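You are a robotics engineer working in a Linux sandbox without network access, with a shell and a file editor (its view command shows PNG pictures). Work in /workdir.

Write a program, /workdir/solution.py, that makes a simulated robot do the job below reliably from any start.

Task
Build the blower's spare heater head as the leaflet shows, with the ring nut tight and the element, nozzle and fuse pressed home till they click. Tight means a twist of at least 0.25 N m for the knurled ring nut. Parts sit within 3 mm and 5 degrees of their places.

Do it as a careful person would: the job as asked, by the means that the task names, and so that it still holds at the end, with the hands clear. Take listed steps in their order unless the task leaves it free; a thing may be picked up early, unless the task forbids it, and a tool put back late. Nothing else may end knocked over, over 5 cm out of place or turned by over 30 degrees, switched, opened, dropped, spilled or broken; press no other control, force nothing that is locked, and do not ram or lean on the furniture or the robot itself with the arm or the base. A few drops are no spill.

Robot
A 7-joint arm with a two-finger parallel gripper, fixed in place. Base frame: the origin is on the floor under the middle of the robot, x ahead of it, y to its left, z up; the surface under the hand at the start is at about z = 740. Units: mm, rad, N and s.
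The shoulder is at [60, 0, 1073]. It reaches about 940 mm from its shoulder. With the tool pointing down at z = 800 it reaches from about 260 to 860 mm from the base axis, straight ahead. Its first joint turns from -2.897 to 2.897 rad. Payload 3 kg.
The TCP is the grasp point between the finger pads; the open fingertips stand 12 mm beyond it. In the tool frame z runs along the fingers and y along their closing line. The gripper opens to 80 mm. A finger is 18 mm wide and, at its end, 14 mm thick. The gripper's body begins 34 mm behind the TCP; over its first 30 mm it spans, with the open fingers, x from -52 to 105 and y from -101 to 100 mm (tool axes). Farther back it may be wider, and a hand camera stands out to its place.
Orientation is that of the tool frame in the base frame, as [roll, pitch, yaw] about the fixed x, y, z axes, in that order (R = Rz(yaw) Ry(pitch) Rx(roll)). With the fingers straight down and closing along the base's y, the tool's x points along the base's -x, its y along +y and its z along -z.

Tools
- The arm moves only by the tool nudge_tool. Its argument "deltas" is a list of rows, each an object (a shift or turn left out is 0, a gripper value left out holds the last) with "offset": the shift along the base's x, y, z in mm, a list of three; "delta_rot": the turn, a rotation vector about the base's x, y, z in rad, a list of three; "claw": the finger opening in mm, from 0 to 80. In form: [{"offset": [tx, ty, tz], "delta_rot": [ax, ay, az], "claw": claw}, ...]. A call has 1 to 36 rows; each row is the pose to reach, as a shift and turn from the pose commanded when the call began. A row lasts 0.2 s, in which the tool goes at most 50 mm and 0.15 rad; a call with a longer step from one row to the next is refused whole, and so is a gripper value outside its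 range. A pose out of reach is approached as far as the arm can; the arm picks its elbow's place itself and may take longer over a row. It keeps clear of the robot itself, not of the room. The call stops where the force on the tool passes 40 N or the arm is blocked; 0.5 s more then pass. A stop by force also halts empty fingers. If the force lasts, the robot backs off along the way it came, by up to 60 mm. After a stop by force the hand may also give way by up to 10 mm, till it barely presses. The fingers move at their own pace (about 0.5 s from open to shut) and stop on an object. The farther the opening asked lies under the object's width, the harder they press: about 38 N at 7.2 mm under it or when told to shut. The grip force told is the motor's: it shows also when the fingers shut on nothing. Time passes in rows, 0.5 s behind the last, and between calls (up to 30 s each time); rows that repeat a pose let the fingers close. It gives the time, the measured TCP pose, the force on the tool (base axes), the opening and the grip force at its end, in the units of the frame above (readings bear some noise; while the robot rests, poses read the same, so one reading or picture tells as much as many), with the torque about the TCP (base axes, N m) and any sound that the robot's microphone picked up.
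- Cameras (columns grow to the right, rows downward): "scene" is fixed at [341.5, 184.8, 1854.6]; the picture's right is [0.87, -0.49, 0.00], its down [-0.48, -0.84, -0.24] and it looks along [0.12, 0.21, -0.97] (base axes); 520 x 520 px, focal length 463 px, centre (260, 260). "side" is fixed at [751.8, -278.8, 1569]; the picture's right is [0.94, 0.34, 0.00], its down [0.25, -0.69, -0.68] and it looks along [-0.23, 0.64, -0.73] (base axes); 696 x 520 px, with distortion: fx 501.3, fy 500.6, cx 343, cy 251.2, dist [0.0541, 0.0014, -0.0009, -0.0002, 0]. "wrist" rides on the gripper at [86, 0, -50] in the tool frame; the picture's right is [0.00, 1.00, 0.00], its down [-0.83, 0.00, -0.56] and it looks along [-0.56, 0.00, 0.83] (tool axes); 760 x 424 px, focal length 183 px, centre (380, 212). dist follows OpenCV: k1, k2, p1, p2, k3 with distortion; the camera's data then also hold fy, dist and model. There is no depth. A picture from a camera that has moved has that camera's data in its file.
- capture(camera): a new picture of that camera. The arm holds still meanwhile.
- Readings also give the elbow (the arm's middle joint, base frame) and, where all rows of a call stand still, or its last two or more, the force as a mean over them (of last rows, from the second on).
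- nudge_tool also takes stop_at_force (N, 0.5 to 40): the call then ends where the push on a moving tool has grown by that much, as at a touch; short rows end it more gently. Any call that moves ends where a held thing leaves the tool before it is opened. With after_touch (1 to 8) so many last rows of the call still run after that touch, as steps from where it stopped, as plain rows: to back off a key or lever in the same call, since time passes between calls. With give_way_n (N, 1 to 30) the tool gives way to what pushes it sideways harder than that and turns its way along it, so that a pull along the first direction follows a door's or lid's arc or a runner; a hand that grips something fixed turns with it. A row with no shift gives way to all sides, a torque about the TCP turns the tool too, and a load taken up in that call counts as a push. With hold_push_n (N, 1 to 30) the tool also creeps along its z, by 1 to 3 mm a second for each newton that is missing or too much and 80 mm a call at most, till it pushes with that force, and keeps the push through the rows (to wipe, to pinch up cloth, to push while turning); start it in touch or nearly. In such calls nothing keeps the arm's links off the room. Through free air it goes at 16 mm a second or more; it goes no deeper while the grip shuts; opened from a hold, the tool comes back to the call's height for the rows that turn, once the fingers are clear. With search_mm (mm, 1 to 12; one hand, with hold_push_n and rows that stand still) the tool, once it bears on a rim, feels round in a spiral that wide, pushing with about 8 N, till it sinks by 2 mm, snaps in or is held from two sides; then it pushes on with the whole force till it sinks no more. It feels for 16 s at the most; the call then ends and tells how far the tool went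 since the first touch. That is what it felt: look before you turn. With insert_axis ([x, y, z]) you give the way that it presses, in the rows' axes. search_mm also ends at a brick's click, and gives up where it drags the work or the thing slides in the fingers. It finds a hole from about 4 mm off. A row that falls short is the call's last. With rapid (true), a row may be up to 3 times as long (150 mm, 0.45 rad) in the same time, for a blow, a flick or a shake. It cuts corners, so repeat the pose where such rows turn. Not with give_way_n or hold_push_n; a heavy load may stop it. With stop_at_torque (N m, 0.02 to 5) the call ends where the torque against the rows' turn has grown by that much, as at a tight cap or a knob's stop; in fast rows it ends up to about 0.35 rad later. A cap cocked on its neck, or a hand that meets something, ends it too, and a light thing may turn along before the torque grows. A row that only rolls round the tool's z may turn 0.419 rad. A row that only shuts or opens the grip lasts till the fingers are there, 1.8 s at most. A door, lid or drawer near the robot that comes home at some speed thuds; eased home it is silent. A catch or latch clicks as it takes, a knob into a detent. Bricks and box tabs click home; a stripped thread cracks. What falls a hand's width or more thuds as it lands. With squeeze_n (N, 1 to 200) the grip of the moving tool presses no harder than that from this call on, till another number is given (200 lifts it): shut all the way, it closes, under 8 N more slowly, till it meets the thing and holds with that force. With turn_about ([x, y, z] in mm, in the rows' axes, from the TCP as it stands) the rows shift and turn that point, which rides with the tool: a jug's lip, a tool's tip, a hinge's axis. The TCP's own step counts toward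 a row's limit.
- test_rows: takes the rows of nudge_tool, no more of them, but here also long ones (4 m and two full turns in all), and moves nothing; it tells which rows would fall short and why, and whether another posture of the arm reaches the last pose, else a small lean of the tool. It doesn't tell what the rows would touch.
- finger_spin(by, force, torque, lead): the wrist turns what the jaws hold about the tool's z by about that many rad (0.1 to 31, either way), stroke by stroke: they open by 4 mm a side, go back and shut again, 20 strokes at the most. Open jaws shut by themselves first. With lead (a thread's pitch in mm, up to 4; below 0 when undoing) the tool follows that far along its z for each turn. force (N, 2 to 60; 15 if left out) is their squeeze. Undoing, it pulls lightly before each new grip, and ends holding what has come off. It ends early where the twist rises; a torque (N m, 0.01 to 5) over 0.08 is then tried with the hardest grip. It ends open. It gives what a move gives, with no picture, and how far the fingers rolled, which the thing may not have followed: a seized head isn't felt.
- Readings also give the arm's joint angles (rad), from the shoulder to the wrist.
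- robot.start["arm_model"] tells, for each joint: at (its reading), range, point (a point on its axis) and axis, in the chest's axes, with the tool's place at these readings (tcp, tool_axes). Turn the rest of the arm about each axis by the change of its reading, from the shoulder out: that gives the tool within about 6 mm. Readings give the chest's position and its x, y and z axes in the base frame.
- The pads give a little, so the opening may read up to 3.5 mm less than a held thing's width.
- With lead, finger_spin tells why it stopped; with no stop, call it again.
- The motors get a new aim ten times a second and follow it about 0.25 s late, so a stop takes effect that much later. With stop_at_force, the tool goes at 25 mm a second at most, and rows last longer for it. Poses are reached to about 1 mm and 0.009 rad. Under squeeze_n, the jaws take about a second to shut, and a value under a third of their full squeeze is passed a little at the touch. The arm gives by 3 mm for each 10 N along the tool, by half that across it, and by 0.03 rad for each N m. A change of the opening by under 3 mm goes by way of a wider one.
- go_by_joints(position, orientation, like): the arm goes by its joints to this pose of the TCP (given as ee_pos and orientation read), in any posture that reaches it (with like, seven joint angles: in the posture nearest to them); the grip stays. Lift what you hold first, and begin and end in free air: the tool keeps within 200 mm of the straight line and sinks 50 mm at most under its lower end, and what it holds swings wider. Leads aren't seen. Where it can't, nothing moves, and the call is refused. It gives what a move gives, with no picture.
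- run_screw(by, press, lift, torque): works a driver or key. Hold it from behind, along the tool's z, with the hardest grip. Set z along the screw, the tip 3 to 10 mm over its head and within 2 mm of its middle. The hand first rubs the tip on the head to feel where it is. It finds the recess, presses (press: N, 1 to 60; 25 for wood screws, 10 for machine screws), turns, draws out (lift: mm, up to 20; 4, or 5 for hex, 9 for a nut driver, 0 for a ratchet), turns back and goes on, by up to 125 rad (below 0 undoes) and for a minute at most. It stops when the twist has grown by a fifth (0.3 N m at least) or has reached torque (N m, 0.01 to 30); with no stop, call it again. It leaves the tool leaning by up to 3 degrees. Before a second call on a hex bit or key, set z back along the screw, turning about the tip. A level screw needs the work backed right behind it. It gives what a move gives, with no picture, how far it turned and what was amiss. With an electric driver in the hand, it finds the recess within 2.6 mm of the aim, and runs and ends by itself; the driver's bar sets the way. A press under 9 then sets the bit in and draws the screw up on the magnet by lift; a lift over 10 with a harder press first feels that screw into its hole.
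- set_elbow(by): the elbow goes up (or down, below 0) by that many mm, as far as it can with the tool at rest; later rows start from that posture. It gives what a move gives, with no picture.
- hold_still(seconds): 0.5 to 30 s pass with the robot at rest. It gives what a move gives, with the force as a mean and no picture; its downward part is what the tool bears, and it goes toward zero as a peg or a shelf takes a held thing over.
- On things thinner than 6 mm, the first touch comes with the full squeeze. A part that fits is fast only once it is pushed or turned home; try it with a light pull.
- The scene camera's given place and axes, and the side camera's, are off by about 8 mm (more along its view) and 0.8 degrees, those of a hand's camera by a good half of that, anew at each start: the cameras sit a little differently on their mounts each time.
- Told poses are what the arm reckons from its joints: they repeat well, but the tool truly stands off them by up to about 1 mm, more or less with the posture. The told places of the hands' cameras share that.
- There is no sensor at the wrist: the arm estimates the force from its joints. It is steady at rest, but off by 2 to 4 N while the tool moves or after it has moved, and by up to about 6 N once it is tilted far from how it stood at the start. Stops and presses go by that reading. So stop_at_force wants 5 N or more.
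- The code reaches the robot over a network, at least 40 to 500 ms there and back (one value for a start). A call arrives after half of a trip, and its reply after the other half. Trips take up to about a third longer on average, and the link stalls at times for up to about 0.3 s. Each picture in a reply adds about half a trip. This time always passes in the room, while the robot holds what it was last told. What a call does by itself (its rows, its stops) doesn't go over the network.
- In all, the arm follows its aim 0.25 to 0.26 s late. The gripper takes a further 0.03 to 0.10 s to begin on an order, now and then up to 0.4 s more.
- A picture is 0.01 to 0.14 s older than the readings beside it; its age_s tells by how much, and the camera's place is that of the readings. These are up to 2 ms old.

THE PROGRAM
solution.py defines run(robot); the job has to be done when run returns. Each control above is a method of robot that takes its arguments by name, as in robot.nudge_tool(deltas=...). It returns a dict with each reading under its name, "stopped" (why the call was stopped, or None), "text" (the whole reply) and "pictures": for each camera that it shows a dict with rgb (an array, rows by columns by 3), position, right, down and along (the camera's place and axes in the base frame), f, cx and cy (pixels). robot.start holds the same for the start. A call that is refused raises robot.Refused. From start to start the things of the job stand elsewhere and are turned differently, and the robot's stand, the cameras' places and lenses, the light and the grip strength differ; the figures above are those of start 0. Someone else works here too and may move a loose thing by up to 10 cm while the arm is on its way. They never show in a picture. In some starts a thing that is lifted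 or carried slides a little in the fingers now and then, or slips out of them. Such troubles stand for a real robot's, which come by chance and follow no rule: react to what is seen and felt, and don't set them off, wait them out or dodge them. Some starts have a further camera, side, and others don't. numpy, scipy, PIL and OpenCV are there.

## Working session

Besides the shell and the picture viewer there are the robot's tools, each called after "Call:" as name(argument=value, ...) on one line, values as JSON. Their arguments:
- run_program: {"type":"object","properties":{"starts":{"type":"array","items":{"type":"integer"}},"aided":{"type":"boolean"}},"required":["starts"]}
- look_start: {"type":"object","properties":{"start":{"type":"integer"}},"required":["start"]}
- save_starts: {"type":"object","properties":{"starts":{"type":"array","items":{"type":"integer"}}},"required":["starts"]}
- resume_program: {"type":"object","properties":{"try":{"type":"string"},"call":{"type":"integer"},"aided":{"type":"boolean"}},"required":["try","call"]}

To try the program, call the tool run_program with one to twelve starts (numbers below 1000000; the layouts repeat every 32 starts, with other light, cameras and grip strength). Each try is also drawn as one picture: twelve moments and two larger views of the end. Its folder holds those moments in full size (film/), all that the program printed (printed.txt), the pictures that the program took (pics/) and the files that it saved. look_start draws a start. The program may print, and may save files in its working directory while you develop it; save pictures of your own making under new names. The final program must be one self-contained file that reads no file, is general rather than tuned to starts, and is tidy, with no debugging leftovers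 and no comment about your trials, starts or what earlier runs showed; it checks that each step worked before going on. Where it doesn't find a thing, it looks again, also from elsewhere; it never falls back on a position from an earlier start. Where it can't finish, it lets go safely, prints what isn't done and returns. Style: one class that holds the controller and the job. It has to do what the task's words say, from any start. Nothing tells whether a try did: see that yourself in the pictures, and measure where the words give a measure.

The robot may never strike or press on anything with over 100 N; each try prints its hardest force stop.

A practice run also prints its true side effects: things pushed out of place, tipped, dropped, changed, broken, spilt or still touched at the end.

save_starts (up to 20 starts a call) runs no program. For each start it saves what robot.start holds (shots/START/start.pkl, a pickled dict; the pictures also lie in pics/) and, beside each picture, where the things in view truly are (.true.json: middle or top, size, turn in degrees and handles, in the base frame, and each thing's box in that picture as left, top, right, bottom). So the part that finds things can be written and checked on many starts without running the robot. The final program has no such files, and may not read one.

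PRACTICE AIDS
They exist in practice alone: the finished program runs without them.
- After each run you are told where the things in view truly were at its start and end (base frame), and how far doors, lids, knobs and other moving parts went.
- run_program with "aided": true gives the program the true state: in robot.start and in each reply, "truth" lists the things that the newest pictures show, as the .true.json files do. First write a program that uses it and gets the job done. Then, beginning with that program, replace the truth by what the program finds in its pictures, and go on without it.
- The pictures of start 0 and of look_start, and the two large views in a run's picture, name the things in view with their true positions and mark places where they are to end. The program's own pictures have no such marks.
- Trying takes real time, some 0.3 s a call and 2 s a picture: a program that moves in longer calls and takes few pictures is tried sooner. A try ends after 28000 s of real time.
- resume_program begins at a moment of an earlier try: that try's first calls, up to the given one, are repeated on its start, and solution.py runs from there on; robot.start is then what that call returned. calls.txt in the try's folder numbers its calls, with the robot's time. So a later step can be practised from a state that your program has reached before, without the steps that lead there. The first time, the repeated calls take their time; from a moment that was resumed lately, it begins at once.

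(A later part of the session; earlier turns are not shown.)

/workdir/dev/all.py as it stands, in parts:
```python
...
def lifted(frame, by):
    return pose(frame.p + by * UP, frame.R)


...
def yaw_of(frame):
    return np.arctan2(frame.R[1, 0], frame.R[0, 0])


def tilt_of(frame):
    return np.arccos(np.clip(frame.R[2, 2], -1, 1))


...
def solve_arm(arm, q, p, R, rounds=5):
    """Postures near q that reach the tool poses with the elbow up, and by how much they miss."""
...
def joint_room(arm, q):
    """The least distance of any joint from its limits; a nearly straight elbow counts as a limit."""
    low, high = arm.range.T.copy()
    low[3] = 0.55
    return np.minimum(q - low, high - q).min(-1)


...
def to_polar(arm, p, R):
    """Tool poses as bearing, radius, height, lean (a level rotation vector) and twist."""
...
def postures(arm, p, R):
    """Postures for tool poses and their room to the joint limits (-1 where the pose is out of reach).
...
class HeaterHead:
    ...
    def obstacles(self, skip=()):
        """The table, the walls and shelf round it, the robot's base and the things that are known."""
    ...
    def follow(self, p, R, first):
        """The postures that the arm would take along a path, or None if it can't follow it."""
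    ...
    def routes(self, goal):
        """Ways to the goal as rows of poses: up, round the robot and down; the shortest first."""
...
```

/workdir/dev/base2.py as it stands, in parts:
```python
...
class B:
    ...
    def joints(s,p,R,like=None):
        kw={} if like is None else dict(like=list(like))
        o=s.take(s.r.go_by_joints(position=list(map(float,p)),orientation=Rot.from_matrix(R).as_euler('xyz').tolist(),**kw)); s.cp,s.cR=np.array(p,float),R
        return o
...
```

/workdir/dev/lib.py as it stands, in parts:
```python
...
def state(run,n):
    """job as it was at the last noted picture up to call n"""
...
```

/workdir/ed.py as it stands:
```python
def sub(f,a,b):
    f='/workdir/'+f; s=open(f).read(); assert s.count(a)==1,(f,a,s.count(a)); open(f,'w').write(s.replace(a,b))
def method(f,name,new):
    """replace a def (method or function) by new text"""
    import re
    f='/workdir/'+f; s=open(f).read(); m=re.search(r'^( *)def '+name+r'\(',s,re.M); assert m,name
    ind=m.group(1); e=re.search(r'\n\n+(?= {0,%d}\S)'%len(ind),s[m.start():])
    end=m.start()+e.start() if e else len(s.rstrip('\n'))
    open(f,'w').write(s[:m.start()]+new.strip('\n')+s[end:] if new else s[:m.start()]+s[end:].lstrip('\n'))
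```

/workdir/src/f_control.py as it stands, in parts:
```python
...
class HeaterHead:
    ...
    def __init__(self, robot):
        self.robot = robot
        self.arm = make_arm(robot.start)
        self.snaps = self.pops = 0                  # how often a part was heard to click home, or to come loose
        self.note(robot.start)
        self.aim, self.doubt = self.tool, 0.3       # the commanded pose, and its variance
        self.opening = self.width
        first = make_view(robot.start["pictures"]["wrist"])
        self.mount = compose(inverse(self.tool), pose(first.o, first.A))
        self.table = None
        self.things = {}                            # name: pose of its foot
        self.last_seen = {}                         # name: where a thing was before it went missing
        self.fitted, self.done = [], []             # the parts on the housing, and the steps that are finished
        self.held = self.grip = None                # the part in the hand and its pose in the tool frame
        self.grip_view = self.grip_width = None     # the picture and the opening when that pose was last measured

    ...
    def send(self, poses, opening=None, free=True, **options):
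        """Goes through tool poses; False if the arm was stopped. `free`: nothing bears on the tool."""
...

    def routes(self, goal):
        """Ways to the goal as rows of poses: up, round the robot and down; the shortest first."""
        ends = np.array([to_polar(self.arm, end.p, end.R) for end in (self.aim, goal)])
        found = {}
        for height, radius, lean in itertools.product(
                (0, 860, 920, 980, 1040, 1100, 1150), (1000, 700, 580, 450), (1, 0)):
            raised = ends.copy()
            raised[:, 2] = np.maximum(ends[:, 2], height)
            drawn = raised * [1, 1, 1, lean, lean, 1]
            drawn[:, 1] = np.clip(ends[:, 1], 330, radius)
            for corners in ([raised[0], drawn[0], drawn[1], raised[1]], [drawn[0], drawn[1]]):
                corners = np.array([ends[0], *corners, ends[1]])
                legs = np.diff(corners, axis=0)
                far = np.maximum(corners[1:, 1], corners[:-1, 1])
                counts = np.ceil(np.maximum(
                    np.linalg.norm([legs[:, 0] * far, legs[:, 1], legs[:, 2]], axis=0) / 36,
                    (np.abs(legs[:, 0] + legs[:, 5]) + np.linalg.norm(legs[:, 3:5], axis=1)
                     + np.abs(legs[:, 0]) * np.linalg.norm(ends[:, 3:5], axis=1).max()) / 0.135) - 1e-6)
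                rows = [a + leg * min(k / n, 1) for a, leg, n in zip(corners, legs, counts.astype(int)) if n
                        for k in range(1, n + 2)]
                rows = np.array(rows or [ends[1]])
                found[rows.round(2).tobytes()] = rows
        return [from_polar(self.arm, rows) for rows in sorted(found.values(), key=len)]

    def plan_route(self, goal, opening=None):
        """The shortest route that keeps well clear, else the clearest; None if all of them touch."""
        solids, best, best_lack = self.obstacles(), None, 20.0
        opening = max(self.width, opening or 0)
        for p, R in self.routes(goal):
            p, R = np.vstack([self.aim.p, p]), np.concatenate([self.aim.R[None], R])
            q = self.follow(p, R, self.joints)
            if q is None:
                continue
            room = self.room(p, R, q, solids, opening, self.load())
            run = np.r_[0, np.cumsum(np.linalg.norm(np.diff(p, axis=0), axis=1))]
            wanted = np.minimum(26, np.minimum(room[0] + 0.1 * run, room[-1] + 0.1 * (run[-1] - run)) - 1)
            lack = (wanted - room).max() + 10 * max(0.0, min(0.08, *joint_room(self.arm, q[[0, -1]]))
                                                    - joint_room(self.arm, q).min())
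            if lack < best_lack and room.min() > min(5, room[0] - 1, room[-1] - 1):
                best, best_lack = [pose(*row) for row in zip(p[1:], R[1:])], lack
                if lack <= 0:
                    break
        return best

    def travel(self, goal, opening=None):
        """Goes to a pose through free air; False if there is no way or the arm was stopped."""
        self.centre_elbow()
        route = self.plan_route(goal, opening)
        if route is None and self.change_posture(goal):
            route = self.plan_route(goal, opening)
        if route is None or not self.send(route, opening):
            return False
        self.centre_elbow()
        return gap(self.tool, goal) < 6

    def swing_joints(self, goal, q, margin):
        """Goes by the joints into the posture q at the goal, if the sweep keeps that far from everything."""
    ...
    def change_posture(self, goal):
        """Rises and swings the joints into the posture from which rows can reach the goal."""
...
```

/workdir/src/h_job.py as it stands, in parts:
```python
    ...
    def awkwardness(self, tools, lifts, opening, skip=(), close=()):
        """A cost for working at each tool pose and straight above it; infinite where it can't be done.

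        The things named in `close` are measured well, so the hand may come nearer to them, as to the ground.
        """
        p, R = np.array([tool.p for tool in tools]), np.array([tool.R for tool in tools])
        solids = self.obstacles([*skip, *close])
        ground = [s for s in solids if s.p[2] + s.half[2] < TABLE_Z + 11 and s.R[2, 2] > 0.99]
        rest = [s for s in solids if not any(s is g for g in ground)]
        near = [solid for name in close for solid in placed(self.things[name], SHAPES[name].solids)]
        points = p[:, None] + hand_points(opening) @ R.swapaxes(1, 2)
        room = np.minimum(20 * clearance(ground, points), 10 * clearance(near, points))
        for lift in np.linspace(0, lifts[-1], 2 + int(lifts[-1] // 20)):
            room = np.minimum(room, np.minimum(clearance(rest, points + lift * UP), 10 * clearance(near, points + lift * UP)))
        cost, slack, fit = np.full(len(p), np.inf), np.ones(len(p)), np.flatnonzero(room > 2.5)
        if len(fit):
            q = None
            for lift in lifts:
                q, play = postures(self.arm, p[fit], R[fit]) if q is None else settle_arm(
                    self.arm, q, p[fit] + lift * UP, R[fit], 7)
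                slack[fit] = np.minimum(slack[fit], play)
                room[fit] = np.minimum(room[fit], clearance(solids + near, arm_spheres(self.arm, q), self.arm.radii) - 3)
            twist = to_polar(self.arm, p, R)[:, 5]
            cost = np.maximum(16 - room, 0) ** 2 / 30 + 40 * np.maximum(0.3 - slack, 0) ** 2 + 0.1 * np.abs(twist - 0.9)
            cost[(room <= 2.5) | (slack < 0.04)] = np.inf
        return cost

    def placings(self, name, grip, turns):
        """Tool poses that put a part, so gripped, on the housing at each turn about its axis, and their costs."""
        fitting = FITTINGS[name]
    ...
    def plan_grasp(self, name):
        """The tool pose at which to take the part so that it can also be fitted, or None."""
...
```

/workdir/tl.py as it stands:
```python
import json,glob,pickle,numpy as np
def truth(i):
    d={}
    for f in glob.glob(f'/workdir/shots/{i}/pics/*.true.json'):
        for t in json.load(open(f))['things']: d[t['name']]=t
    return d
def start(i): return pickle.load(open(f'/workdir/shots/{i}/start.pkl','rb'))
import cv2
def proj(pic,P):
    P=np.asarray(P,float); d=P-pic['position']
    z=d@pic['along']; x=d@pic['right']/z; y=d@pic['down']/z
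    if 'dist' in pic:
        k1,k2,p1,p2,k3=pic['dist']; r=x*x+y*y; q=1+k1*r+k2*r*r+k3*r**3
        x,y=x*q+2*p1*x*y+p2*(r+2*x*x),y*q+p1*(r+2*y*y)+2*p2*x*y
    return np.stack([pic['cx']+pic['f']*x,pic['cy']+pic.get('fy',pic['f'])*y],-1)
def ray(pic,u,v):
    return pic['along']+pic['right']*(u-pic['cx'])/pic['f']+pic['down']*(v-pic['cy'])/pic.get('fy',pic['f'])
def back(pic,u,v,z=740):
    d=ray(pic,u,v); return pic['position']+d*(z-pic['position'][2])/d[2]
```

```bash
cd /workdir && cat lg; cat dev/lib.py; cat dev/resume.py; cat dev/trace.py | head -120; cat dev/hooks.py
```

```text
#!/usr/bin/env python
"""lg RUN [pattern] [from] [to]: compact log"""
import sys,re,glob
run=glob.glob('/workdir/runs/'+sys.argv[1])[0]; pat=sys.argv[2] if len(sys.argv)>2 else '.'
lo=int(sys.argv[3]) if len(sys.argv)>3 else 0; hi=int(sys.argv[4]) if len(sys.argv)>4 else 1e9
for l in open(run+'/log.txt'):
    l=l.rstrip(); m=re.match(r'\s*(?:>> )?(\d+)',l); n=int(m.group(1)) if m else lo
    if not lo<=n<=hi or not re.search(pat,l): continue
    if pat=='.' and 'sink True' in l: continue
    l=re.sub(r'; the commanded pose now.*','',l).replace('the force on the tool changed by as much as was asked','F')
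    l=re.sub(r'\.0(?=[,\]])','',l); l=re.sub(r'\s+',' ',l).replace('[ ','[').replace(' ]',']').replace(', ',' ')
    print(l[:230])
import sys,glob,pickle,time; sys.path.insert(0,'/workdir')
exec(compile(''.join(open(f).read() for f in sorted(glob.glob('/workdir/src/[a-i]*_*.py'))),'/workdir/dev/all.py','exec'))
open('/workdir/dev/all.py','w').write(''.join(open(f).read() for f in sorted(glob.glob('/workdir/src/[a-i]*_*.py'))))
import tl
np.set_printoptions(precision=2,suppress=True,linewidth=170)
SHORT={'heater housing':'housing','mica sleeve':'sleeve','diffuser disc':'disc','ribbed guard':'guard','heating element':'element','knurled ring nut':'nut','copper nozzle':'nozzle','thermal fuse':'fuse','heater leaflet':'leaflet','element board':'eboard','guard board':'gboard'}
def short(T): return {SHORT.get(k,k):v for k,v in T.items()}
class Stub:
    def __init__(s,start): s.start=start
def shot_view(job,s):
    v=make_view(s['pic']); v.tool=pose(s['ee_pos'],Rotation.from_euler('xyz',s['orientation']).as_matrix())
    v.free=hand_mask(v,job.mount,s['width']); mount_camera([v],job.mount); v.tone=table_tone(v,job.table_points(20.)); v.rgb=s['pic']['rgb']; v.truth=short(s.get('truth',{})); v.n=s.get('n')
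    return v
def load(run,n=None):
    d=pickle.load(open(glob.glob(f'/workdir/runs/{run}')[0]+'/shots.pkl','rb'))
    job=HeaterHead(Stub(d['start'])); job.first_look()
    V=[shot_view(job,s) for s in d['shots'][:n] if s['cam']=='wrist']
    return job,V,d
def sheet(ims,cols,name='a'):
    h=max(i.shape[0] for i in ims); w=max(i.shape[1] for i in ims)
    ims=[np.pad(i,((0,h-i.shape[0]),(0,w-i.shape[1]),(0,0))) for i in ims]; ims+=[ims[0]*0]*(-len(ims)%cols)
    cv2.imwrite(f'/workdir/v/{name}.png',np.vstack([np.hstack(ims[r:r+cols]) for r in range(0,len(ims),cols)])[:,:,::-1])
def survey_set(i):
    """calibrated survey views of layout i, with truth"""
    import os
    f=f'/workdir/dev/cache_{i}.pkl'
    run=f'018_start{i}' if i<12 else f'019_start{i}'
    job,V,d=load(run)
    if os.path.exists(f): job.mount=pose(*pickle.load(open(f,'rb'))); mount_camera(V,job.mount)
    else:
        job.mount=calibrate(V,job.mount,job.table_points(1.5)); pickle.dump((job.mount.p,job.mount.R),open(f,'wb'))
    T=short(tl.truth(i)); T.update(short(d['truth']))
    return job,V,T
def crop(v,c,half,size=130,img=None):
    u=project(v,np.array(c,float)); s=half*v.K[0,0]/max((c-v.o)@v.A[:,2],1)
    M=np.array([[size/2/s,0,size/2-u[0]*size/2/s],[0,size/2/s,size/2-u[1]*size/2/s]])
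    return cv2.warpAffine(v.rgb if img is None else img,M,(size,size),flags=cv2.INTER_CUBIC),M
def nearest(V,c,n):
    ok=[v for v in V if sample(v.free,project(v,np.array(c,float))[None])[0]>.9]
    return sorted(ok,key=lambda v:np.linalg.norm(v.o-c))[:n]
LONG={'element board':'eboard','guard board':'gboard'}
def centre(name,f):
    if name=='leaflet': return f.p+f.R@[94,0,133]
    if 'board' in name: return f.p+[0,0,17 if name[0]=='e' else 15]
    if name=='housing': return f.p+[0,0,38]
    return f.p+f.R[:,2]*SHAPES[name].length/2
def error(name,f,T):
    t=T.get(LONG.get(name,name))
    if t is None: return np.zeros(3),0.
    e=centre(name,f)-t['centre']
    if hasattr(SHAPES[name],'length'): return e,np.degrees(tilt_of(f))-t['tilt']
    return e,np.degrees(wrap(yaw_of(f)-np.radians(t['yaw']+90*(name=='leaflet'))))
def overlay(v,name,f,half,size=260,solids=()):
    im,M=crop(v,centre(name,f),half,size); im=np.clip(im*(110/max(np.median(im),30)),0,255).astype(np.uint8)
    P,_=outline(SHAPES[name],f,v,solids)
    for u in project(v,P)@M[:,:2].T+M[:,2]: cv2.circle(im,tuple(int(k*8) for k in u),6,(255,0,255),-1,cv2.LINE_AA,3)
    return im
def old(job,run):
    out=[]
    for s in pickle.load(open(f'/workdir/runs/{run}_start1/shots.pkl','rb'))['shots']:
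        s=dict(s,ee_pos=s['p'],orientation=Rotation.from_matrix(s['R']).as_euler('xyz')); s['width']=s.get('width') or 80.
        out.append(shot_view(job,s)); out[-1].tag=s['tag']
    return out
def true_pose(name,t):
    return pose(at_height(t['centre'],t['foot_top_z'][0]),rot_z(np.radians(t['yaw'])))
def crisp_at(v,P,Tn):
    px=project(v,P); n=unit(project(v,P+Tn)-px)[:,::-1]*[1,-1]
    return edge_profiles(v,px,n,np.array([0.]))[:,0]
def hough(S,cases,rs,zs,half=1.2):
    """edge vote for rims (near and far half apart) and for upright silhouettes"""
    out=np.zeros((3,len(zs),len(rs))); Z,Rr=np.meshgrid(zs,rs,indexing='ij'); n=0
    for f,W in cases:
        for v in W:
            eye=(v.o-f.p)@f.R; a0=np.arctan2(eye[1],eye[0]); n+=1
            for k,angs in enumerate((np.linspace(-1.5,1.5,13),np.pi+np.linspace(-1.5,1.5,13))):
                for a in a0+angs:
                    P=(Rr.reshape(-1,1)*heading(a)+Z.reshape(-1,1)*UP)@f.R.T+f.p
                    out[k]+=crisp_at(v,P,f.R@heading(a+np.pi/2)).reshape(Z.shape)/13
            for s in (-1,1):
                P=(Rr.reshape(-1,1)*heading(a0+s*np.arccos(Rr.ravel()/np.hypot(*eye[:2])))+Z.reshape(-1,1)*UP)@f.R.T+f.p
                out[2]+=crisp_at(v,P,f.R[:,2]).reshape(Z.shape)/2
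    return out/n
def peaks(m,rs,zs,n=5):
    k=np.flatnonzero(m==cv2.dilate(m,np.ones((9,9)))); k=k[np.argsort(-m.flat[k])[:n]]
    return ' '.join(f'({rs[i%len(rs)]:.1f},{zs[i//len(rs)]:.1f}:{100*m.flat[i]:.0f})' for i in k)
def world(i):
    """job with things placed from the survey (layouts < 22) or from the truth"""
    job=HeaterHead(Stub(tl.start(i)))
    if i<22: job.table,job.things=pickle.load(open(f'/workdir/dev/world_{i}.pkl','rb')); return job
    job.first_look(); T=short(tl.truth(i))
    for name in SHAPES:
        t=T.get(LONG.get(name,name))
        if t is None: continue
        y=np.radians(t['yaw'])
        if name=='leaflet': job.things[name]=pose(at_height(t['centre'],740)-94*heading(y+np.pi/2),rot_z(y+np.pi/2))
        elif name in FITTINGS and t['tilt']>45:
            R=rot_z(y)@rot([0,np.pi/2,0]); job.things[name]=pose(np.array(t['centre'])-R[:,2]*SHAPES[name].length/2,R)
        elif name in FITTINGS: job.things[name]=pose(np.array(t['centre'])-UP*(SHAPES[name].length/2-(t['tilt']>3)*3),rot_z(y))
        else: job.things[name]=pose(at_height(t['centre'],740),rot_z(y))
    if 'leaflet' not in job.things: job.things['leaflet']=compose(job.table,pose([130,300,0]))
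    return job
def shots(run,keep=None):
    """views of a traced run with their notes"""
    d=pickle.load(open(glob.glob(f'/workdir/runs/{run}')[0]+'/shots.pkl','rb')); out=[]
    job=HeaterHead(Stub(d['start']))
    S=[s for s in d['shots'] if 'notes' in s]
    if keep: S=[s for i,s in enumerate(S) if keep(S,i)]
    for s in S:
        N=s['notes']; v=make_view(s['pic']); v.rgb=s['pic']['rgb']; v.tool=pose(s['ee_pos'],Rotation.from_euler('xyz',s['orientation']).as_matrix())
        v.mount=pose(*N[-1]['mount']); v.width=s['width']; v.free=hand_mask(v,v.mount,v.width); mount_camera([v],v.mount); v.notes=N; v.n=s['n']; v.truth=short(s['truth']); v.held=N[0]['held']
        v.grip=N[0]['grip'] and pose(*N[0]['grip']); v.things={k:pose(*f) for k,f in N[-1]['things'].items()}; v.fitted=N[-1]['fitted']
        out.append(v)
    return out
def first_grips(runs):
    out={}
    for r in runs:
        last=None
        for v in shots(r):
            if v.held and v.held!=last: out.setdefault(v.held,[]).append(v)
            last=v.held
    return out
def state(run,n):
    """job as it was at the last noted picture up to call n"""
    d=pickle.load(open(glob.glob(f'/workdir/runs/{run}')[0]+'/shots.pkl','rb'))
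    job=HeaterHead(Stub(d['start'])); s=[s for s in d['shots'] if 'notes' in s and s['n']<=n][-1]; N=s['notes'][-1]
    job.things={k:pose(*f) for k,f in N['things'].items()}; job.fitted=N['fitted']; job.held=N['held']; job.grip=N['grip'] and pose(*N['grip']); job.mount=pose(*N['mount']); job.last_seen=dict(N.get('last_seen',{}))
    job.tool=job.aim=pose(s['ee_pos'],Rotation.from_euler('xyz',s['orientation']).as_matrix()); job.width=s['width']; job.truth=short(s['truth'])
    if 'table' in N: job.table=pose(*N['table'])
    else:
        job.first_look(); V=[shot_view(job,s) for s in d['shots'][:8]]
        job.table=find_table(V,job.table.p,yaw_of(job.table)+np.radians(np.arange(-2,2.1,0.5)),30,4.0)
    return job
def why(job,tools,lifts,opening,skip=(),close=()):
    p,R=np.array([t.p for t in tools]),np.array([t.R for t in tools]); pts=p[:,None]+hand_points(opening)@R.swapaxes(1,2)
    solids=job.obstacles([*skip,*close]); near=[s for n in close for s in placed(job.things[n],SHAPES[n].solids)]
    hn=np.min([clearance(near,pts+l*UP) for l in np.linspace(0,lifts[-1],4)],0); hs=np.min([clearance(solids,pts+l*UP) for l in np.linspace(0,lifts[-1],4)],0)
    q,sl=postures(job.arm,p,R); ar=clearance(solids+near,arm_spheres(job.arm,q),job.arm.radii)
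    return hn,hs,ar,sl,q
def cases(*files):
    for f in files:
        for c in pickle.load(open(f,'rb')):
            c.W=[Record(**{**vars(w),'free':w.free.astype(np.float32)},log=np.log(w.rgb.astype(np.float32)+8),soft=cv2.GaussianBlur(w.rgb.astype(np.float32),(0,0),.6),maps={}) for w in c.W]
            c.job=HeaterHead.__new__(HeaterHead); c.job.things=c.things; c.job.fitted=c.fitted; c.job.last_seen=dict(c.last_seen); c.job.table=c.table; c.job.held=None
            yield c
def grip_view(q,s):
    pic=dict(s.pic); pic['rgb']=cv2.imdecode(pic['rgb'],1); v=make_view(pic); v.rgb=pic['rgb']; v.tool=s.tool; mount_camera([v],q.mount)
    v.free=hand_mask(v,q.mount,s.width,[piece@s.before.R.T+s.before.p for piece in SHAPES[q.name].pieces])
    v.tone=table_tone(v,plan_points(s.table[0],yaw_of(pose(*s.table)),TABLE_HALF-10,20.) if s.table else plan_points(s.tool.p,0.,300,20.)); return v


def resumed(robot,run,n):
    """the job as it was at the last noted picture up to call n of that run"""
    d=pickle.load(open(f'/workdir/runs/{run}/shots.pkl','rb'))
    spy=Spy(robot); now=spy.start; spy.start=d['start']; job=HeaterHead(spy); spy.n=n
    s=[s for s in d['shots'] if 'notes' in s and s['n']<=n][-1]; N=s['notes'][-1]; spy.truth=dict(s['truth'])
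    job.things={k:pose(*f) for k,f in N['things'].items()}; job.fitted=list(N['fitted']); job.held=N['held']; job.grip=N['grip'] and pose(*N['grip']); job.mount=pose(*N['mount'])
    job.last_seen=dict(N.get('last_seen',{})); job.grip_width=s['width']
    if 'table' in N: job.table=pose(*N['table'])
    else:
        job.first_look(); V=[]
        for s in d['shots'][:8]:
            v=make_view(s['pic']); v.tool=pose(s['ee_pos'],Rotation.from_euler('xyz',s['orientation']).as_matrix()); v.free=hand_mask(v,job.mount,80.); mount_camera([v],job.mount); v.tone=table_tone(v,job.table_points(20.)); V.append(v)
        job.table=find_table(V,job.table.p,yaw_of(job.table)+np.radians(np.arange(-2,2.1,0.5)),30,4.0)
    job.rest(); job.aim=job.tool; job.opening=0.0 if job.held else job.width
    job.snaps=sum(FITTINGS[f].click>0 for f in job.fitted)
    return spy,job


SHORT={'heater housing':'housing','mica sleeve':'sleeve','diffuser disc':'disc','ribbed guard':'guard','heating element':'element','knurled ring nut':'nut','copper nozzle':'nozzle','thermal fuse':'fuse','heater leaflet':'leaflet'}
def tru(job,name):
    t={SHORT.get(k,k):v for k,v in job.robot.truth.items()}.get(name)
    return '' if t is None else f"T{name} {t['centre']} y{t['yaw']:.0f} t{t['tilt']} {t['foot_top_z']}"
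def fr(name,f):
    c=f.p+f.R[:,2]*(SHAPES[name].length/2 if name in FITTINGS else 38)
    return f'{name} {c.round(1)} y{np.degrees(yaw_of(f)):.1f} t{np.degrees(tilt_of(f)):.1f}'
def gr(g): return 'None' if g is None else f'{g.p.round(2)} ax{np.degrees(np.arctan2(g.R[0,2],-g.R[2,2])):.2f}'
def trace(method,show):
    inner=getattr(HeaterHead,method)
    def outer(self,*a,**k):
        before=Record(things=dict(self.things),grip=self.grip,held=self.held,fits=len(FITS))
        out=inner(self,*a,**k)
        try:
            text=show(self,before,out,*a,**k)
        except Exception as e: text=f'trace error {e!r}'
        if text is not None: log(f"{self.robot.n:4d} {self.robot.last['clock']:6.1f} {method}",text)
        return out
    setattr(HeaterHead,method,outer)
FITS=[]
_fo=fit_outline
def fit_outline(thing,*a,**k):
    f=_fo(thing,*a,**k); FITS.append(f); return f
def note_shot(s,**k):
    if s.robot.shots: s.robot.shots[-1].setdefault('notes',[]).append(dict(k,things={n:(f.p,f.R) for n,f in s.things.items()},held=s.held,grip=s.grip and (s.grip.p,s.grip.R),fitted=list(s.fitted),last_seen=dict(s.last_seen),mount=(s.mount.p,s.mount.R),table=(s.table.p,s.table.R)))
trace('glance',lambda s,b,o: note_shot(s,what='glance'))
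trace('survey',lambda s,b,o: ' '.join(n for n in SHAPES if n not in s.things))
trace('search',lambda s,b,o,n: fr(n,s.things[n])+' '+tru(s,n))
trace('inspect',lambda s,b,o,n: note_shot(s,what='inspect',name=n,views=len(o)) or fr(n,s.things[n])+f' sup {s.fit(n,s.things[n],o,[.01]*3+[1e-5]*3).support:.2f} '+tru(s,n))
trace('confirm',lambda s,b,o,n,*a: note_shot(s,what='confirm',name=n,ok=o) or f'{o} {fr(n,s.things[n])} d{(s.things[n].p-b.things[n].p).round(2)} sup {FITS[-1].support:.2f}/{FITS[-1].count} '+tru(s,n))
trace('measure_grip',lambda s,b,o,v: note_shot(s,what='grip',ok=o) or f'{o} w{s.width} {gr(b.grip)} -> '+f'{gr(s.grip)} near {FITS[b.fits].support:.2f}/{FITS[b.fits].count} best {max(f.support for f in FITS[b.fits:]):.2f} n{len(FITS)-b.fits}'+'  '+fr(b.held,compose(s.tool,s.grip))+' '+tru(s,b.held))
trace('take',lambda s,b,o,n,t: f'{n} {s.held is not None} c{t.cost:.1f} w{s.width} q{s.joints}')
trace('travel',lambda s,b,o,g,*a: None if o else f'FAILED {g.p} gap {gap(s.tool,g):.1f} q{s.joints}')
trace('change_posture',lambda s,b,o,g: f'{o} q{s.joints}')
trace('line_up',lambda s,b,o: f'{o and o.p} q{s.joints}')
trace('sink',lambda s,b,o,h,st,trim=None: f'{o} to {h:.1f} foot {s.foot()} '+(f'off {(compose(s.tool,s.grip).p-trim)[:2]} ' if trim is not None else '')+f'lag {(s.tool.p-s.aim.p).round(1)} F{s.force} c{s.clicks}')
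trace('feed',lambda s,b,o,p: f'{o}')
trace('press',lambda s,b,o,*a: f'{o} z {s.tool.p[2]} foot {s.foot() if s.held else None} c{s.clicks}')
trace('insert',lambda s,b,o: f'{b.held} {o} c{s.clicks}')
trace('plan_strokes',lambda s,b,o: o and f'{[h is o.hold for h in NUT_HOLDS].index(True)} {o.first:.2f} {o.last:.2f}')
trace('stroke',lambda s,b,o,p: f'{o} lag {(s.tool.p-s.aim.p).round(1)} c{s.clicks}')
trace('wrench',lambda s,b,o,p: f'{o:.2f}')
trace('poke',lambda s,b,o,n: f'{n} c{s.clicks}')
trace('set_down',lambda s,b,o: fr(b.held,s.things[b.held]) if b.held in s.things else 'lost')
trace('note_loss',lambda s,b,o: f'{b.held} at {s.tool.p}')
trace('slide_housing',lambda s,b,o,g: f'{g}'+' got '+fr('housing',s.things['housing']))
trace('height_of',lambda s,b,o,n,v: f'{n} {o and round(o,1)}')
trace('swing_joints',lambda s,b,o,*a: f'{o} q{s.joints}')
trace('plan_handling',lambda s,b,o,n: o and f'{n} {gr(compose(inverse(o.tool),o.frame))} c{o.cost:.1f}')
HeaterHead.clicks=property(lambda s: s.snaps-s.pops)
trace('find_pins',lambda s,b,o,v: f'{o} '+fr('element',s.things['element'])+f' roll {np.degrees(roll_of(s.things["element"])):.0f} '+tru(s,'element'))
trace('plan_shove',lambda s,b,o,n: f'{n} '+str(o and (o.rolls,o.tool.p.round(),o.tool.R[:,2],o.way)))
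trace('plan_grasp',lambda s,b,o,n: None if o else f'{n} None')
trace('tighten',lambda s,b,o: 'done')


def run(robot):
    import traceback
    spy=Spy(robot); job=HeaterHead(spy)
    try:
        job.work(); log('END',job.done); print(round(spy.last['clock']),'s')
    except Exception as e:
        print('CRASH',repr(e)[:200]); log(traceback.format_exc())
    spy.save()


# ---- development hooks
import pickle, time
np.set_printoptions(precision=2, suppress=True, linewidth=170)
STD=('clock','ee_pos','orientation','wrist_force','ft_torque','width','gripper_force','joint angles','elbow','joints allow','chest ','mean force','stops so far','taken')
def log(*a):
    with open('log.txt','a') as f: print(*a,file=f)
class Spy:
    def __init__(s,r):
        s.r=r; s.start=r.start; s.Refused=r.Refused; s.truth={}; s.shots=[]; s.last=r.start; s.see(r.start); s.n=0; s.truth0=dict(s.truth)
    def see(s,o):
        for t in o.get('truth',[]) or []: s.truth[t['name']]=t
    def __getattr__(s,name):
        f=getattr(s.r,name)
        def call(**kw):
            o=f(**kw); s.see(o); s.n+=1
            if 'ee_pos' in o: s.last=o
            ex=[l[:150] for l in o.get('text','').split('\n') if l and not l.startswith(STD)]
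            if ex: log('   >>',s.n,s.last.get('clock'),ex)
            if name=='capture':
                s.shots.append(dict(cam=kw['camera'],pic=o['pictures'][kw['camera']],ee_pos=s.last['ee_pos'],orientation=s.last['orientation'],width=s.last['width'],truth=dict(s.truth),n=s.n,clock=s.last.get('clock')))
            return o
        return call
    def save(s,**more):
        pickle.dump(dict(start={k:v for k,v in s.start.items()},shots=s.shots,truth=s.truth,truth0=s.truth0,**more),open('shots.pkl','wb'))
```

```bash
cd /workdir && ./lg 032_start62 '.' 395 452 | cut -c1-200 | grep -v measure_grip | head -70
```

```text
DROPS {'nut': 1 'guard': 1 'sleeve': 1}
 395 839.6 confirm True nut [227.5 516.7 767.9] y-89.5 t90.0 d[0.14 0.07 0.01] sup 0.66/109 Tnut [228 517 768] y-90 t90 [732 804]
 401 858.2 swing_joints True q[1.33 0.19 0. 2.09 0.22 1.03 0.74]
 408 871.8 swing_joints True q[1.2 0.09 0.15 2.33 -0.25 0.5 -2.51]
 410 873.0 search nut [186.1 527.7 750.6] y0.2 t178.3 Tnut [187 528 750] y-123 t180 [740 761]
 415 888.8 swing_joints True q[1.33 0.49 0.01 2.13 -0.01 0.53 0.11]
 417 890.0 inspect nut [186. 528. 750.6] y0.2 t179.1 sup 0.61 Tnut [187 528 750] y-123 t180 [740 761]
 417 890.0 plan_grasp nut None
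 417 890.0 plan_handling nut [5.26 0. -0.41] ax-130.00 c5.3
 419 904.5 swing_joints True q[1.46 0.45 0.02 2.27 -1.63 0.76 -0.56]
 421 905.8 confirm True nut [186.3 528.2 750.6] y0.2 t179.1 d[0.33 0.13 0.01] sup 0.63/132 Tnut [187 528 750] y-123 t180 [740 761]
 427 916.6 take nut True c5.3 w56.9 q[1.45 0.45 0.04 2.27 -1.63 0.77 -0.56]
 427 916.6 plan_grasp nut None
 427 916.6 plan_grasp nut None
 427 916.6 plan_grasp nut None
 427 916.6 plan_grasp nut None
 428 924.0 swing_joints False q[0.28 0.83 0.84 1.99 0.02 0.93 -2.11]
 >> 432 930.6 ["stopped in row 8: F
 435 935.0 set_down nut [227.8 516.7 769.1] y-89.3 t90.2
 435 935.0 swing_joints False q[0.26 0.8 0.87 2. 0.02 0.95 -2.09]
 437 939.5 swing_joints True q[1.24 0.35 0.06 2.3 -0.05 0.49 -1.92]
 441 947.2 swing_joints True q[1.24 0.44 0.02 2.14 -0.01 0.56 0.11]
 443 948.4 inspect nut [227.3 512.1 768.] y-89.3 t90.0 sup 0.63 Tnut [228 512 768] y-90 t90 [727 809]
 443 948.4 change_posture False q[1.24 0.44 0.02 2.14 -0.01 0.56 0.11]
 443 948.4 travel FAILED [219.65 511.21 830.89] gap 179.0 q[1.24 0.44 0.02 2.14 -0.01 0.56 0.11]
 443 948.4 take nut False c0.8 w65.9 q[1.24 0.44 0.02 2.14 -0.01 0.56 0.11]
 448 962.9 swing_joints True q[1.24 0.34 0.06 2.32 -0.04 0.48 -1.92]
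 450 964.3 inspect nut [227.4 512.2 767.7] y-89.3 t90.0 sup 0.63 Tnut [228 512 768] y-90 t90 [727 809]
 450 964.3 change_posture False q[1.24 0.34 0.06 2.32 -0.04 0.48 -1.92]
 450 964.3 travel FAILED [219.67 511.34 830.62] gap 319.1 q[1.24 0.34 0.06 2.32 -0.04 0.48 -1.92]
 450 964.3 take nut False c0.8 w65.9 q[1.24 0.34 0.06 2.32 -0.04 0.48 -1.92]
END ['element' 'sleeve' 'disc' 'guard']
```

```bash
cd /workdir && cat > dev/t50.py <<'E'
exec(open('/workdir/dev/lib.py').read())
job=state('032_start62',443)
job.joints=np.array([1.24,0.44,0.02,2.14,-0.01,0.56,0.11])
job.joints,_=solve_arm(job.arm,job.joints[None],job.tool.p[None],job.tool.R[None]); job.joints=job.joints[0]
print(job.arm.range.T, job.table.p, np.degrees(yaw_of(job.table)))
for k,f in job.things.items(): print(k,f.p,np.degrees(yaw_of(f)).round(),np.degrees(tilt_of(f)).round())
g=job.plan_grasp('nut'); goal=lifted(g.tool,60); print(g.cost,goal.p,goal.R, job.tool.p)
q,sl=postures(job.arm,goal.p[None],goal.R[None]); print(q,sl, to_polar(job.arm,goal.p,goal.R), to_polar(job.arm,job.tool.p,job.tool.R))
solids=job.obstacles()
for p,R in job.routes(goal)[:12]:
    p,R=np.vstack([job.aim.p,p]),np.concatenate([job.aim.R[None],R])
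    qq=job.follow(p,R,job.joints)
    if qq is None: print('nofollow',len(p)); continue
    room=job.room(p,R,qq,solids,70.); print(len(p),room.min().round(1),room[0].round(1),room[-1].round(1),joint_room(job.arm,qq).min().round(2),qq[-1])
E
OMP_NUM_THREADS=1 python dev/t50.py
```

```text
[[-2.86 -1.73 -2.86  0.1  -2.86 -0.58 -3.65]
 [ 2.86  1.73  2.86  3.04  2.86  3.12  2.08]] [669.75 392.71 740.  ] 45.00000000000001
leaflet [532.51 746.23 741.29] 40.0 0.0
element board [387.36 679.06 740.16] -44.0 0.0
guard board [872.83 112.71 738.76] -49.0 0.0
housing [549.04 403.3  740.32] 24.0 0.0
nozzle [768.69 295.92 739.38] 0.0 0.0
fuse [951.52  92.46 749.  ] -2.0 0.0
element [539.31 388.05 794.3 ] 24.0 0.0
sleeve [539.45 387.91 804.29] 24.0 0.0
disc [539.52 387.69 896.29] 24.0 0.0
guard [539.46 387.88 816.29] 24.0 0.0
nut [237.64 512.21 767.99] -89.0 90.0
0.7857956273887088 [219.65 511.21 830.89] [[-0.77 -0.01  0.64]
 [ 0.16  0.97  0.21]
 [-0.62  0.26 -0.74]] [235.  545.  835.1]
[[ 1.39  0.38 -0.03  2.3  -1.52  0.61 -3.47]] [0.18] [  1.27 535.44 830.89  -0.6   -0.43  -1.35] [  1.26 572.28 835.1    0.    -0.    -0.1 ]
nofollow 17
nofollow 21
nofollow 21
nofollow 21
nofollow 23
nofollow 24
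nofollow 24
nofollow 25
nofollow 25
nofollow 25
nofollow 25
nofollow 26
```

```bash
cd /workdir && cat dev/drops.py dev/rnd.py; for s in 48 53; do echo == $s; ./lg 032_start$s 'DROP|>>|search|take|insert|set_down|loss|END|poke|FAILED|None$|find_pins|shove|handling' | grep -v measure_grip | grep -v 'stopped in row.*F' | cut -c1-170 ; done
```

```text
DROPS={}
_send=HeaterHead.send
def send(self,poses,opening=None,free=True,**options):
    if DROPS.get(self.held,0)>0 and len(poses)>7 and not options and free and np.linalg.norm((poses[-1].p-self.aim.p)[:2])>60:
        DROPS[self.held]-=1
        dice=np.random.default_rng(int(abs(self.robot.start['ee_pos'][0])*10+self.robot.last['clock']*10))
        k=int(dice.integers(2,min(len(poses),34)-1)); part=poses[:k+2]
        rows=[{"offset":(g.p-self.aim.p).tolist(),"delta_rot":rot_vector(g.R@self.aim.R.T).tolist(),"claw":0.0 if i<k else min(80.,self.width+8)} for i,g in enumerate(part)]
        self.note(self.robot.nudge_tool(deltas=rows)); self.aim=part[-1]
        log(f"{self.robot.n:4d} DROP",self.held,self.tool.p,k,len(poses))
        self.rest(); self.set_fingers(0.0); return False
    return _send(self,poses,opening,free,**options)
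HeaterHead.send=send


_run=run
def run(robot):
    dice=np.random.default_rng(int(robot.start['pictures']['wrist']['rgb'].sum()))
    for name in dice.permutation(list(FITTINGS))[:3]: DROPS[str(name)]=1
    log('DROPS',DROPS); _run(robot)
== 48
DROPS {'nozzle': 1 'fuse': 1 'guard': 1}
 43 81.0 take element True c0.1 w25.2 q[1.4 0.67 -0.09 1.53 0.07 0.94 -0.28]
 >> 60 115.5 ['heard: snap']
 66 123.6 insert element True c1
 82 160.8 take sleeve True c2.2 w31.8 q[1.34 1. 0.01 1.29 -1.03 0.59 -1.5]
 100 202.8 insert sleeve True c1
 111 229.5 take disc False c0.0 w44.4 q[1.09 0.72 0.04 1.7 -0.04 0.72 -0.94]
 129 269.8 search disc [261.8 585.1 746.3] y0.1 t5.2 Tdisc [262 586 746] y-46 t0 [740 752]
 145 310.9 take disc True c0.0 w30.8 q[1.02 0.61 0.22 1.94 -0.21 0.62 -0.73]
 159 337.9 insert disc True c1
 174 371.2 take guard True c0.0 w43.4 q[0.88 0.07 0.02 2.51 -0.01 0.56 -0.93]
 175 DROP guard [494.1 535.5 1038.] 10 12
 177 378.7 travel FAILED [494.82 535.56 1038.09] gap 1.4 q[0.85 0.47 0.04 1.5 -0.02 1.17 -0.9]
 180 382.4 note_loss guard at [494.1 535.4 1038.4]
 180 382.4 insert guard False c1
 198 425.7 search guard [516.6 396. 762.9] y149.6 t90.0 Tguard [517 396 763] y149 t91 [727 799]
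 216 474.2 take guard True c1.3 w43.0 q[0.72 0.44 -0.06 2.26 2.52 0.58 0.34]
 241 535.4 insert guard True c1
 258 572.8 take nut True c0.0 w57.0 q[0.49 0.64 -0.03 1.87 -0.46 1.41 -0.37]
 283 624.2 insert nut False c1
 397 913.1 take nozzle True c0.0 w45.8 q[0.45 0.81 0.2 1.54 -0.2 0.81 -0.84]
 >> 398 919.7 ['heard: thud']
 398 DROP nozzle [545.8 497.6 986.4] 8 13
 400 922.7 travel FAILED [495.93 534.68 989.67] gap 64.8 q[0.56 0.54 0.29 1.55 -0.17 1.07 -0.64]
 403 926.8 note_loss nozzle at [545.5 497.5 986.4]
 403 926.8 insert nozzle False c1
 414 950.6 search nozzle [582.5 478.1 766.] y-1.5 t0.0 Tnozzle [583 479 766] y-115 t0 [740 792]
 431 1004.5 take nozzle True c0.7 w45.8 q[0.64 0.88 0.05 1.37 0.34 1.04 -2.12]
 >> 457 1047.5 ['heard: snap']
 463 1055.4 insert nozzle True c2
 480 1099.2 take fuse True c0.2 w15.0 q[0.55 1.08 -0.03 1.13 -1.14 0.78 -1.31]
 >> 481 1103.9 ['heard: thud']
 481 DROP fuse [685.8 287.8 948.7] 3 28
 483 1106.8 travel FAILED [453.99 581.19 854.06] gap 395.1 q[0.6 0.46 -0.07 1.88 -1.26 0.74 -1.13]
 486 1110.4 note_loss fuse at [685.9 287.9 948.6]
 486 1110.4 insert fuse False c2
 496 1135.3 search fuse [730.2 308. 769.] y-0.0 t0.0 Tfuse [730 308 769] y23 t0 [749 789]
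 512 1173.9 take fuse True c0.2 w14.7 q[0.71 0.99 -0.15 1.24 -0.81 1.2 -1.03]
 >> 528 1210.1 ['heard: snap']
 534 1217.7 insert fuse True c3
END ['element' 'sleeve' 'disc' 'guard' 'nut' 'tightening' 'nozzle' 'fuse' 'last check']
== 53
DROPS {'element': 1 'sleeve': 1 'nozzle': 1}
 47 115.4 take element True c0.1 w25.3 q[0.34 0.37 0.04 2.04 -0.02 0.73 -1.67]
 >> 48 122.1 ['heard: thud']
 48 DROP element [578.2 47.9 979.7] 9 19
 50 125.0 travel FAILED [534.58 -34.22 938.36] gap 154.3 q[0.2 0.04 -0.11 2.27 0.01 0.83 -1.06]
 53 128.2 note_loss element at [578.3 48. 979.7]
 53 128.2 insert element False c0
 62 148.2 search element [653.2 52.9 752.4] y-116.9 t90.0 Telement [653 53 753] y-117 t90 [740 766]
 72 171.1 find_pins True element [653. 52.6 752.5] y62.8 t90.0 roll 72 Telement [653 53 753] y-117 t90 [740 766]
 81 187.4 take element True c1.7 w25.3 q[-0.06 0.97 0.04 1.22 0.25 1.6 0.38]
 >> 118 256.6 ['heard: snap']
 124 264.0 insert element True c1
 139 296.4 take sleeve True c0.0 w32.3 q[0.05 0.22 0.11 2.39 -0.04 0.53 -0.85]
 >> 140 299.0 ['heard: thud']
 140 DROP sleeve [554.8 84.3 980.2] 3 10
 142 301.5 travel FAILED [534.67 -34.21 1012.23] gap 140.5 q[0.04 -0.02 0.12 2.34 0. 0.81 -0.88]
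 145 304.4 note_loss sleeve at [554.8 84.3 980.]
 145 304.4 insert sleeve False c1
 154 323.3 search sleeve [556.6 84.3 785.3] y-0.0 t0.0 Tsleeve [557 84 785] y101 t0 [740 831]
 169 357.1 take sleeve True c0.0 w32.0 q[0.12 0.22 0.05 2.39 -0.02 0.53 -0.85]
 >> 181 383.8 ['heard: pop']
 186 389.9 insert sleeve True c0
 >> 196 405.3 ['heard: snap']
 198 409.4 poke element c1
 213 442.0 take disc True c0.0 w30.4 q[-0.08 0.75 -0.02 1.64 0.02 0.74 -0.92]
 226 463.0 insert disc True c1
 242 494.2 take guard True c0.0 w43.8 q[-0.52 0.98 0.14 1.02 -0.13 1.15 -0.91]
 265 540.8 insert guard True c1
 281 573.3 take nut True c0.6 w56.0 q[-0.49 0.91 -0.03 1.44 -1.23 0.71 -1.48]
 308 623.6 insert nut False c1
 418 881.8 take nozzle True c0.0 w45.4 q[-0.1 0.93 -0.2 1.32 0.2 0.91 -0.87]
 >> 419 885.9 ['heard: thud']
 419 DROP nozzle [571.4 -72.1 986.4] 9 14
 421 888.5 travel FAILED [534.27 -33.77 990.3] gap 57.3 q[0.08 0.02 -0.22 2.28 0.01 0.84 -0.72]
 424 891.6 note_loss nozzle at [571.7 -72.5 986.3]
 424 891.6 insert nozzle False c1
 435 913.6 search nozzle [632.6 -177.8 757.7] y106.9 t109.6 Tnozzle [632 -177 759] y-169 t111 [722 796]
 452 955.1 take nozzle True c1.6 w45.1 q[-0.4 0.6 0.06 1.85 0.31 0.94 -2.47]
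 >> 484 1023.9 ['heard: snap']
 490 1031.8 insert nozzle True c2
 507 1072.0 take fuse True c0.2 w14.7 q[-0.38 1.05 -0.1 1.07 -0.44 1.74 -0.61]
 >> 523 1114.5 ['heard: snap']
 529 1121.6 insert fuse True c3
END ['element' 'sleeve' 'disc' 'guard' 'nut' 'tightening' 'nozzle' 'fuse' 'last check']
```

```bash
cd /workdir && cat > /tmp/e1.py <<'E'
from ed import *
sub('src/f_control.py','''        ends = np.array([to_polar(self.arm, end.p, end.R) for end in (self.aim, goal)])
        found = {}
        for height, radius, lean in itertools.product(
                (0, 860, 920, 980, 1040, 1100, 1150), (1000, 700, 580, 450), (1, 0)):
            raised = ends.copy()
''','''        ends = np.array([to_polar(self.arm, end.p, end.R) for end in (self.aim, goal)])
        ends[1, 5] -= 2 * np.pi * np.sign(ends[1, 5] - ends[0, 5]) * other_way
        found = {}
        for height, radius, lean in itertools.product(
                (0, 860, 920, 980, 1040, 1100, 1150), (1000, 700, 580, 450), (1, 0)):
            raised = ends.copy()
''')
sub('src/f_control.py','''    def routes(self, goal):
        """Ways to the goal as rows of poses: up, round the robot and down; the shortest first."""''','''    def routes(self, goal, other_way):
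        """Ways to the goal as rows of poses: up, round the robot and down; the shortest first.

        With `other_way` the hand twists the other way round.
        """''')
sub('src/f_control.py','def plan_route(self, goal, opening=None):','def plan_route(self, goal, opening=None, other_way=False):')
sub('src/f_control.py','in self.routes(goal):','in self.routes(goal, other_way):')
sub('src/f_control.py','''        if route is None and self.change_posture(goal):
            route = self.plan_route(goal, opening)
        if route is None or not self.send(route, opening):
            return False
''','''        if route is None and self.change_posture(goal):
            route = self.plan_route(goal, opening)
        route = route or self.plan_route(goal, opening, other_way=True)
        if route is None:
            self.out_of_reach.append(goal)
        if route is None or not self.send(route, opening):
            return False
''')
sub('src/f_control.py','''        self.table = None
''','''        self.out_of_reach = []                      # tool poses to which no way was found
        self.table = None
''')
sub('src/h_job.py','''            cost[(room <= 2.5) | (slack < 0.04)] = np.inf
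        return cost
''','''            cost[(room <= 2.5) | (slack < 0.04)] = np.inf
        for goal in self.out_of_reach:
            cost += 5 * (np.linalg.norm((p - goal.p)[:, :2], axis=1) < 30) * (np.abs(R - goal.R).max((1, 2)) < 0.3)
        return cost
''')
E
python /tmp/e1.py; sed -i 's/job.routes(goal)\[:12\]/job.routes(goal,True)[:12]/' dev/t50.py; OMP_NUM_THREADS=1 python dev/t50.py | tail -12; cat mk.sh
```

```text
45 13.0 37.7 21.4 0.18 [ 1.36  0.38  0.    2.3  -1.52  0.62 -3.47]
nofollow 49
49 21.4 37.7 21.4 0.1 [ 1.36  0.38 -0.    2.3  -1.52  0.62 -3.47]
nofollow 49
nofollow 51
nofollow 52
nofollow 52
nofollow 53
nofollow 53
nofollow 53
nofollow 53
54 21.4 37.7 21.4 0.18 [ 1.36  0.38  0.    2.3  -1.52  0.62 -3.47]
cd /workdir && cat src/[a-i]*_*.py dev/hooks.py dev/trace.py > solution.py && python -m py_compile solution.py && wc -l solution.py
```

```bash
cd /workdir && sh mk.sh && df -h /workdir | tail -1 && du -sh runs
```

```text
2128 solution.py
/dev/vda        252G  7.1G   75G   9% /
4.8G	runs
```

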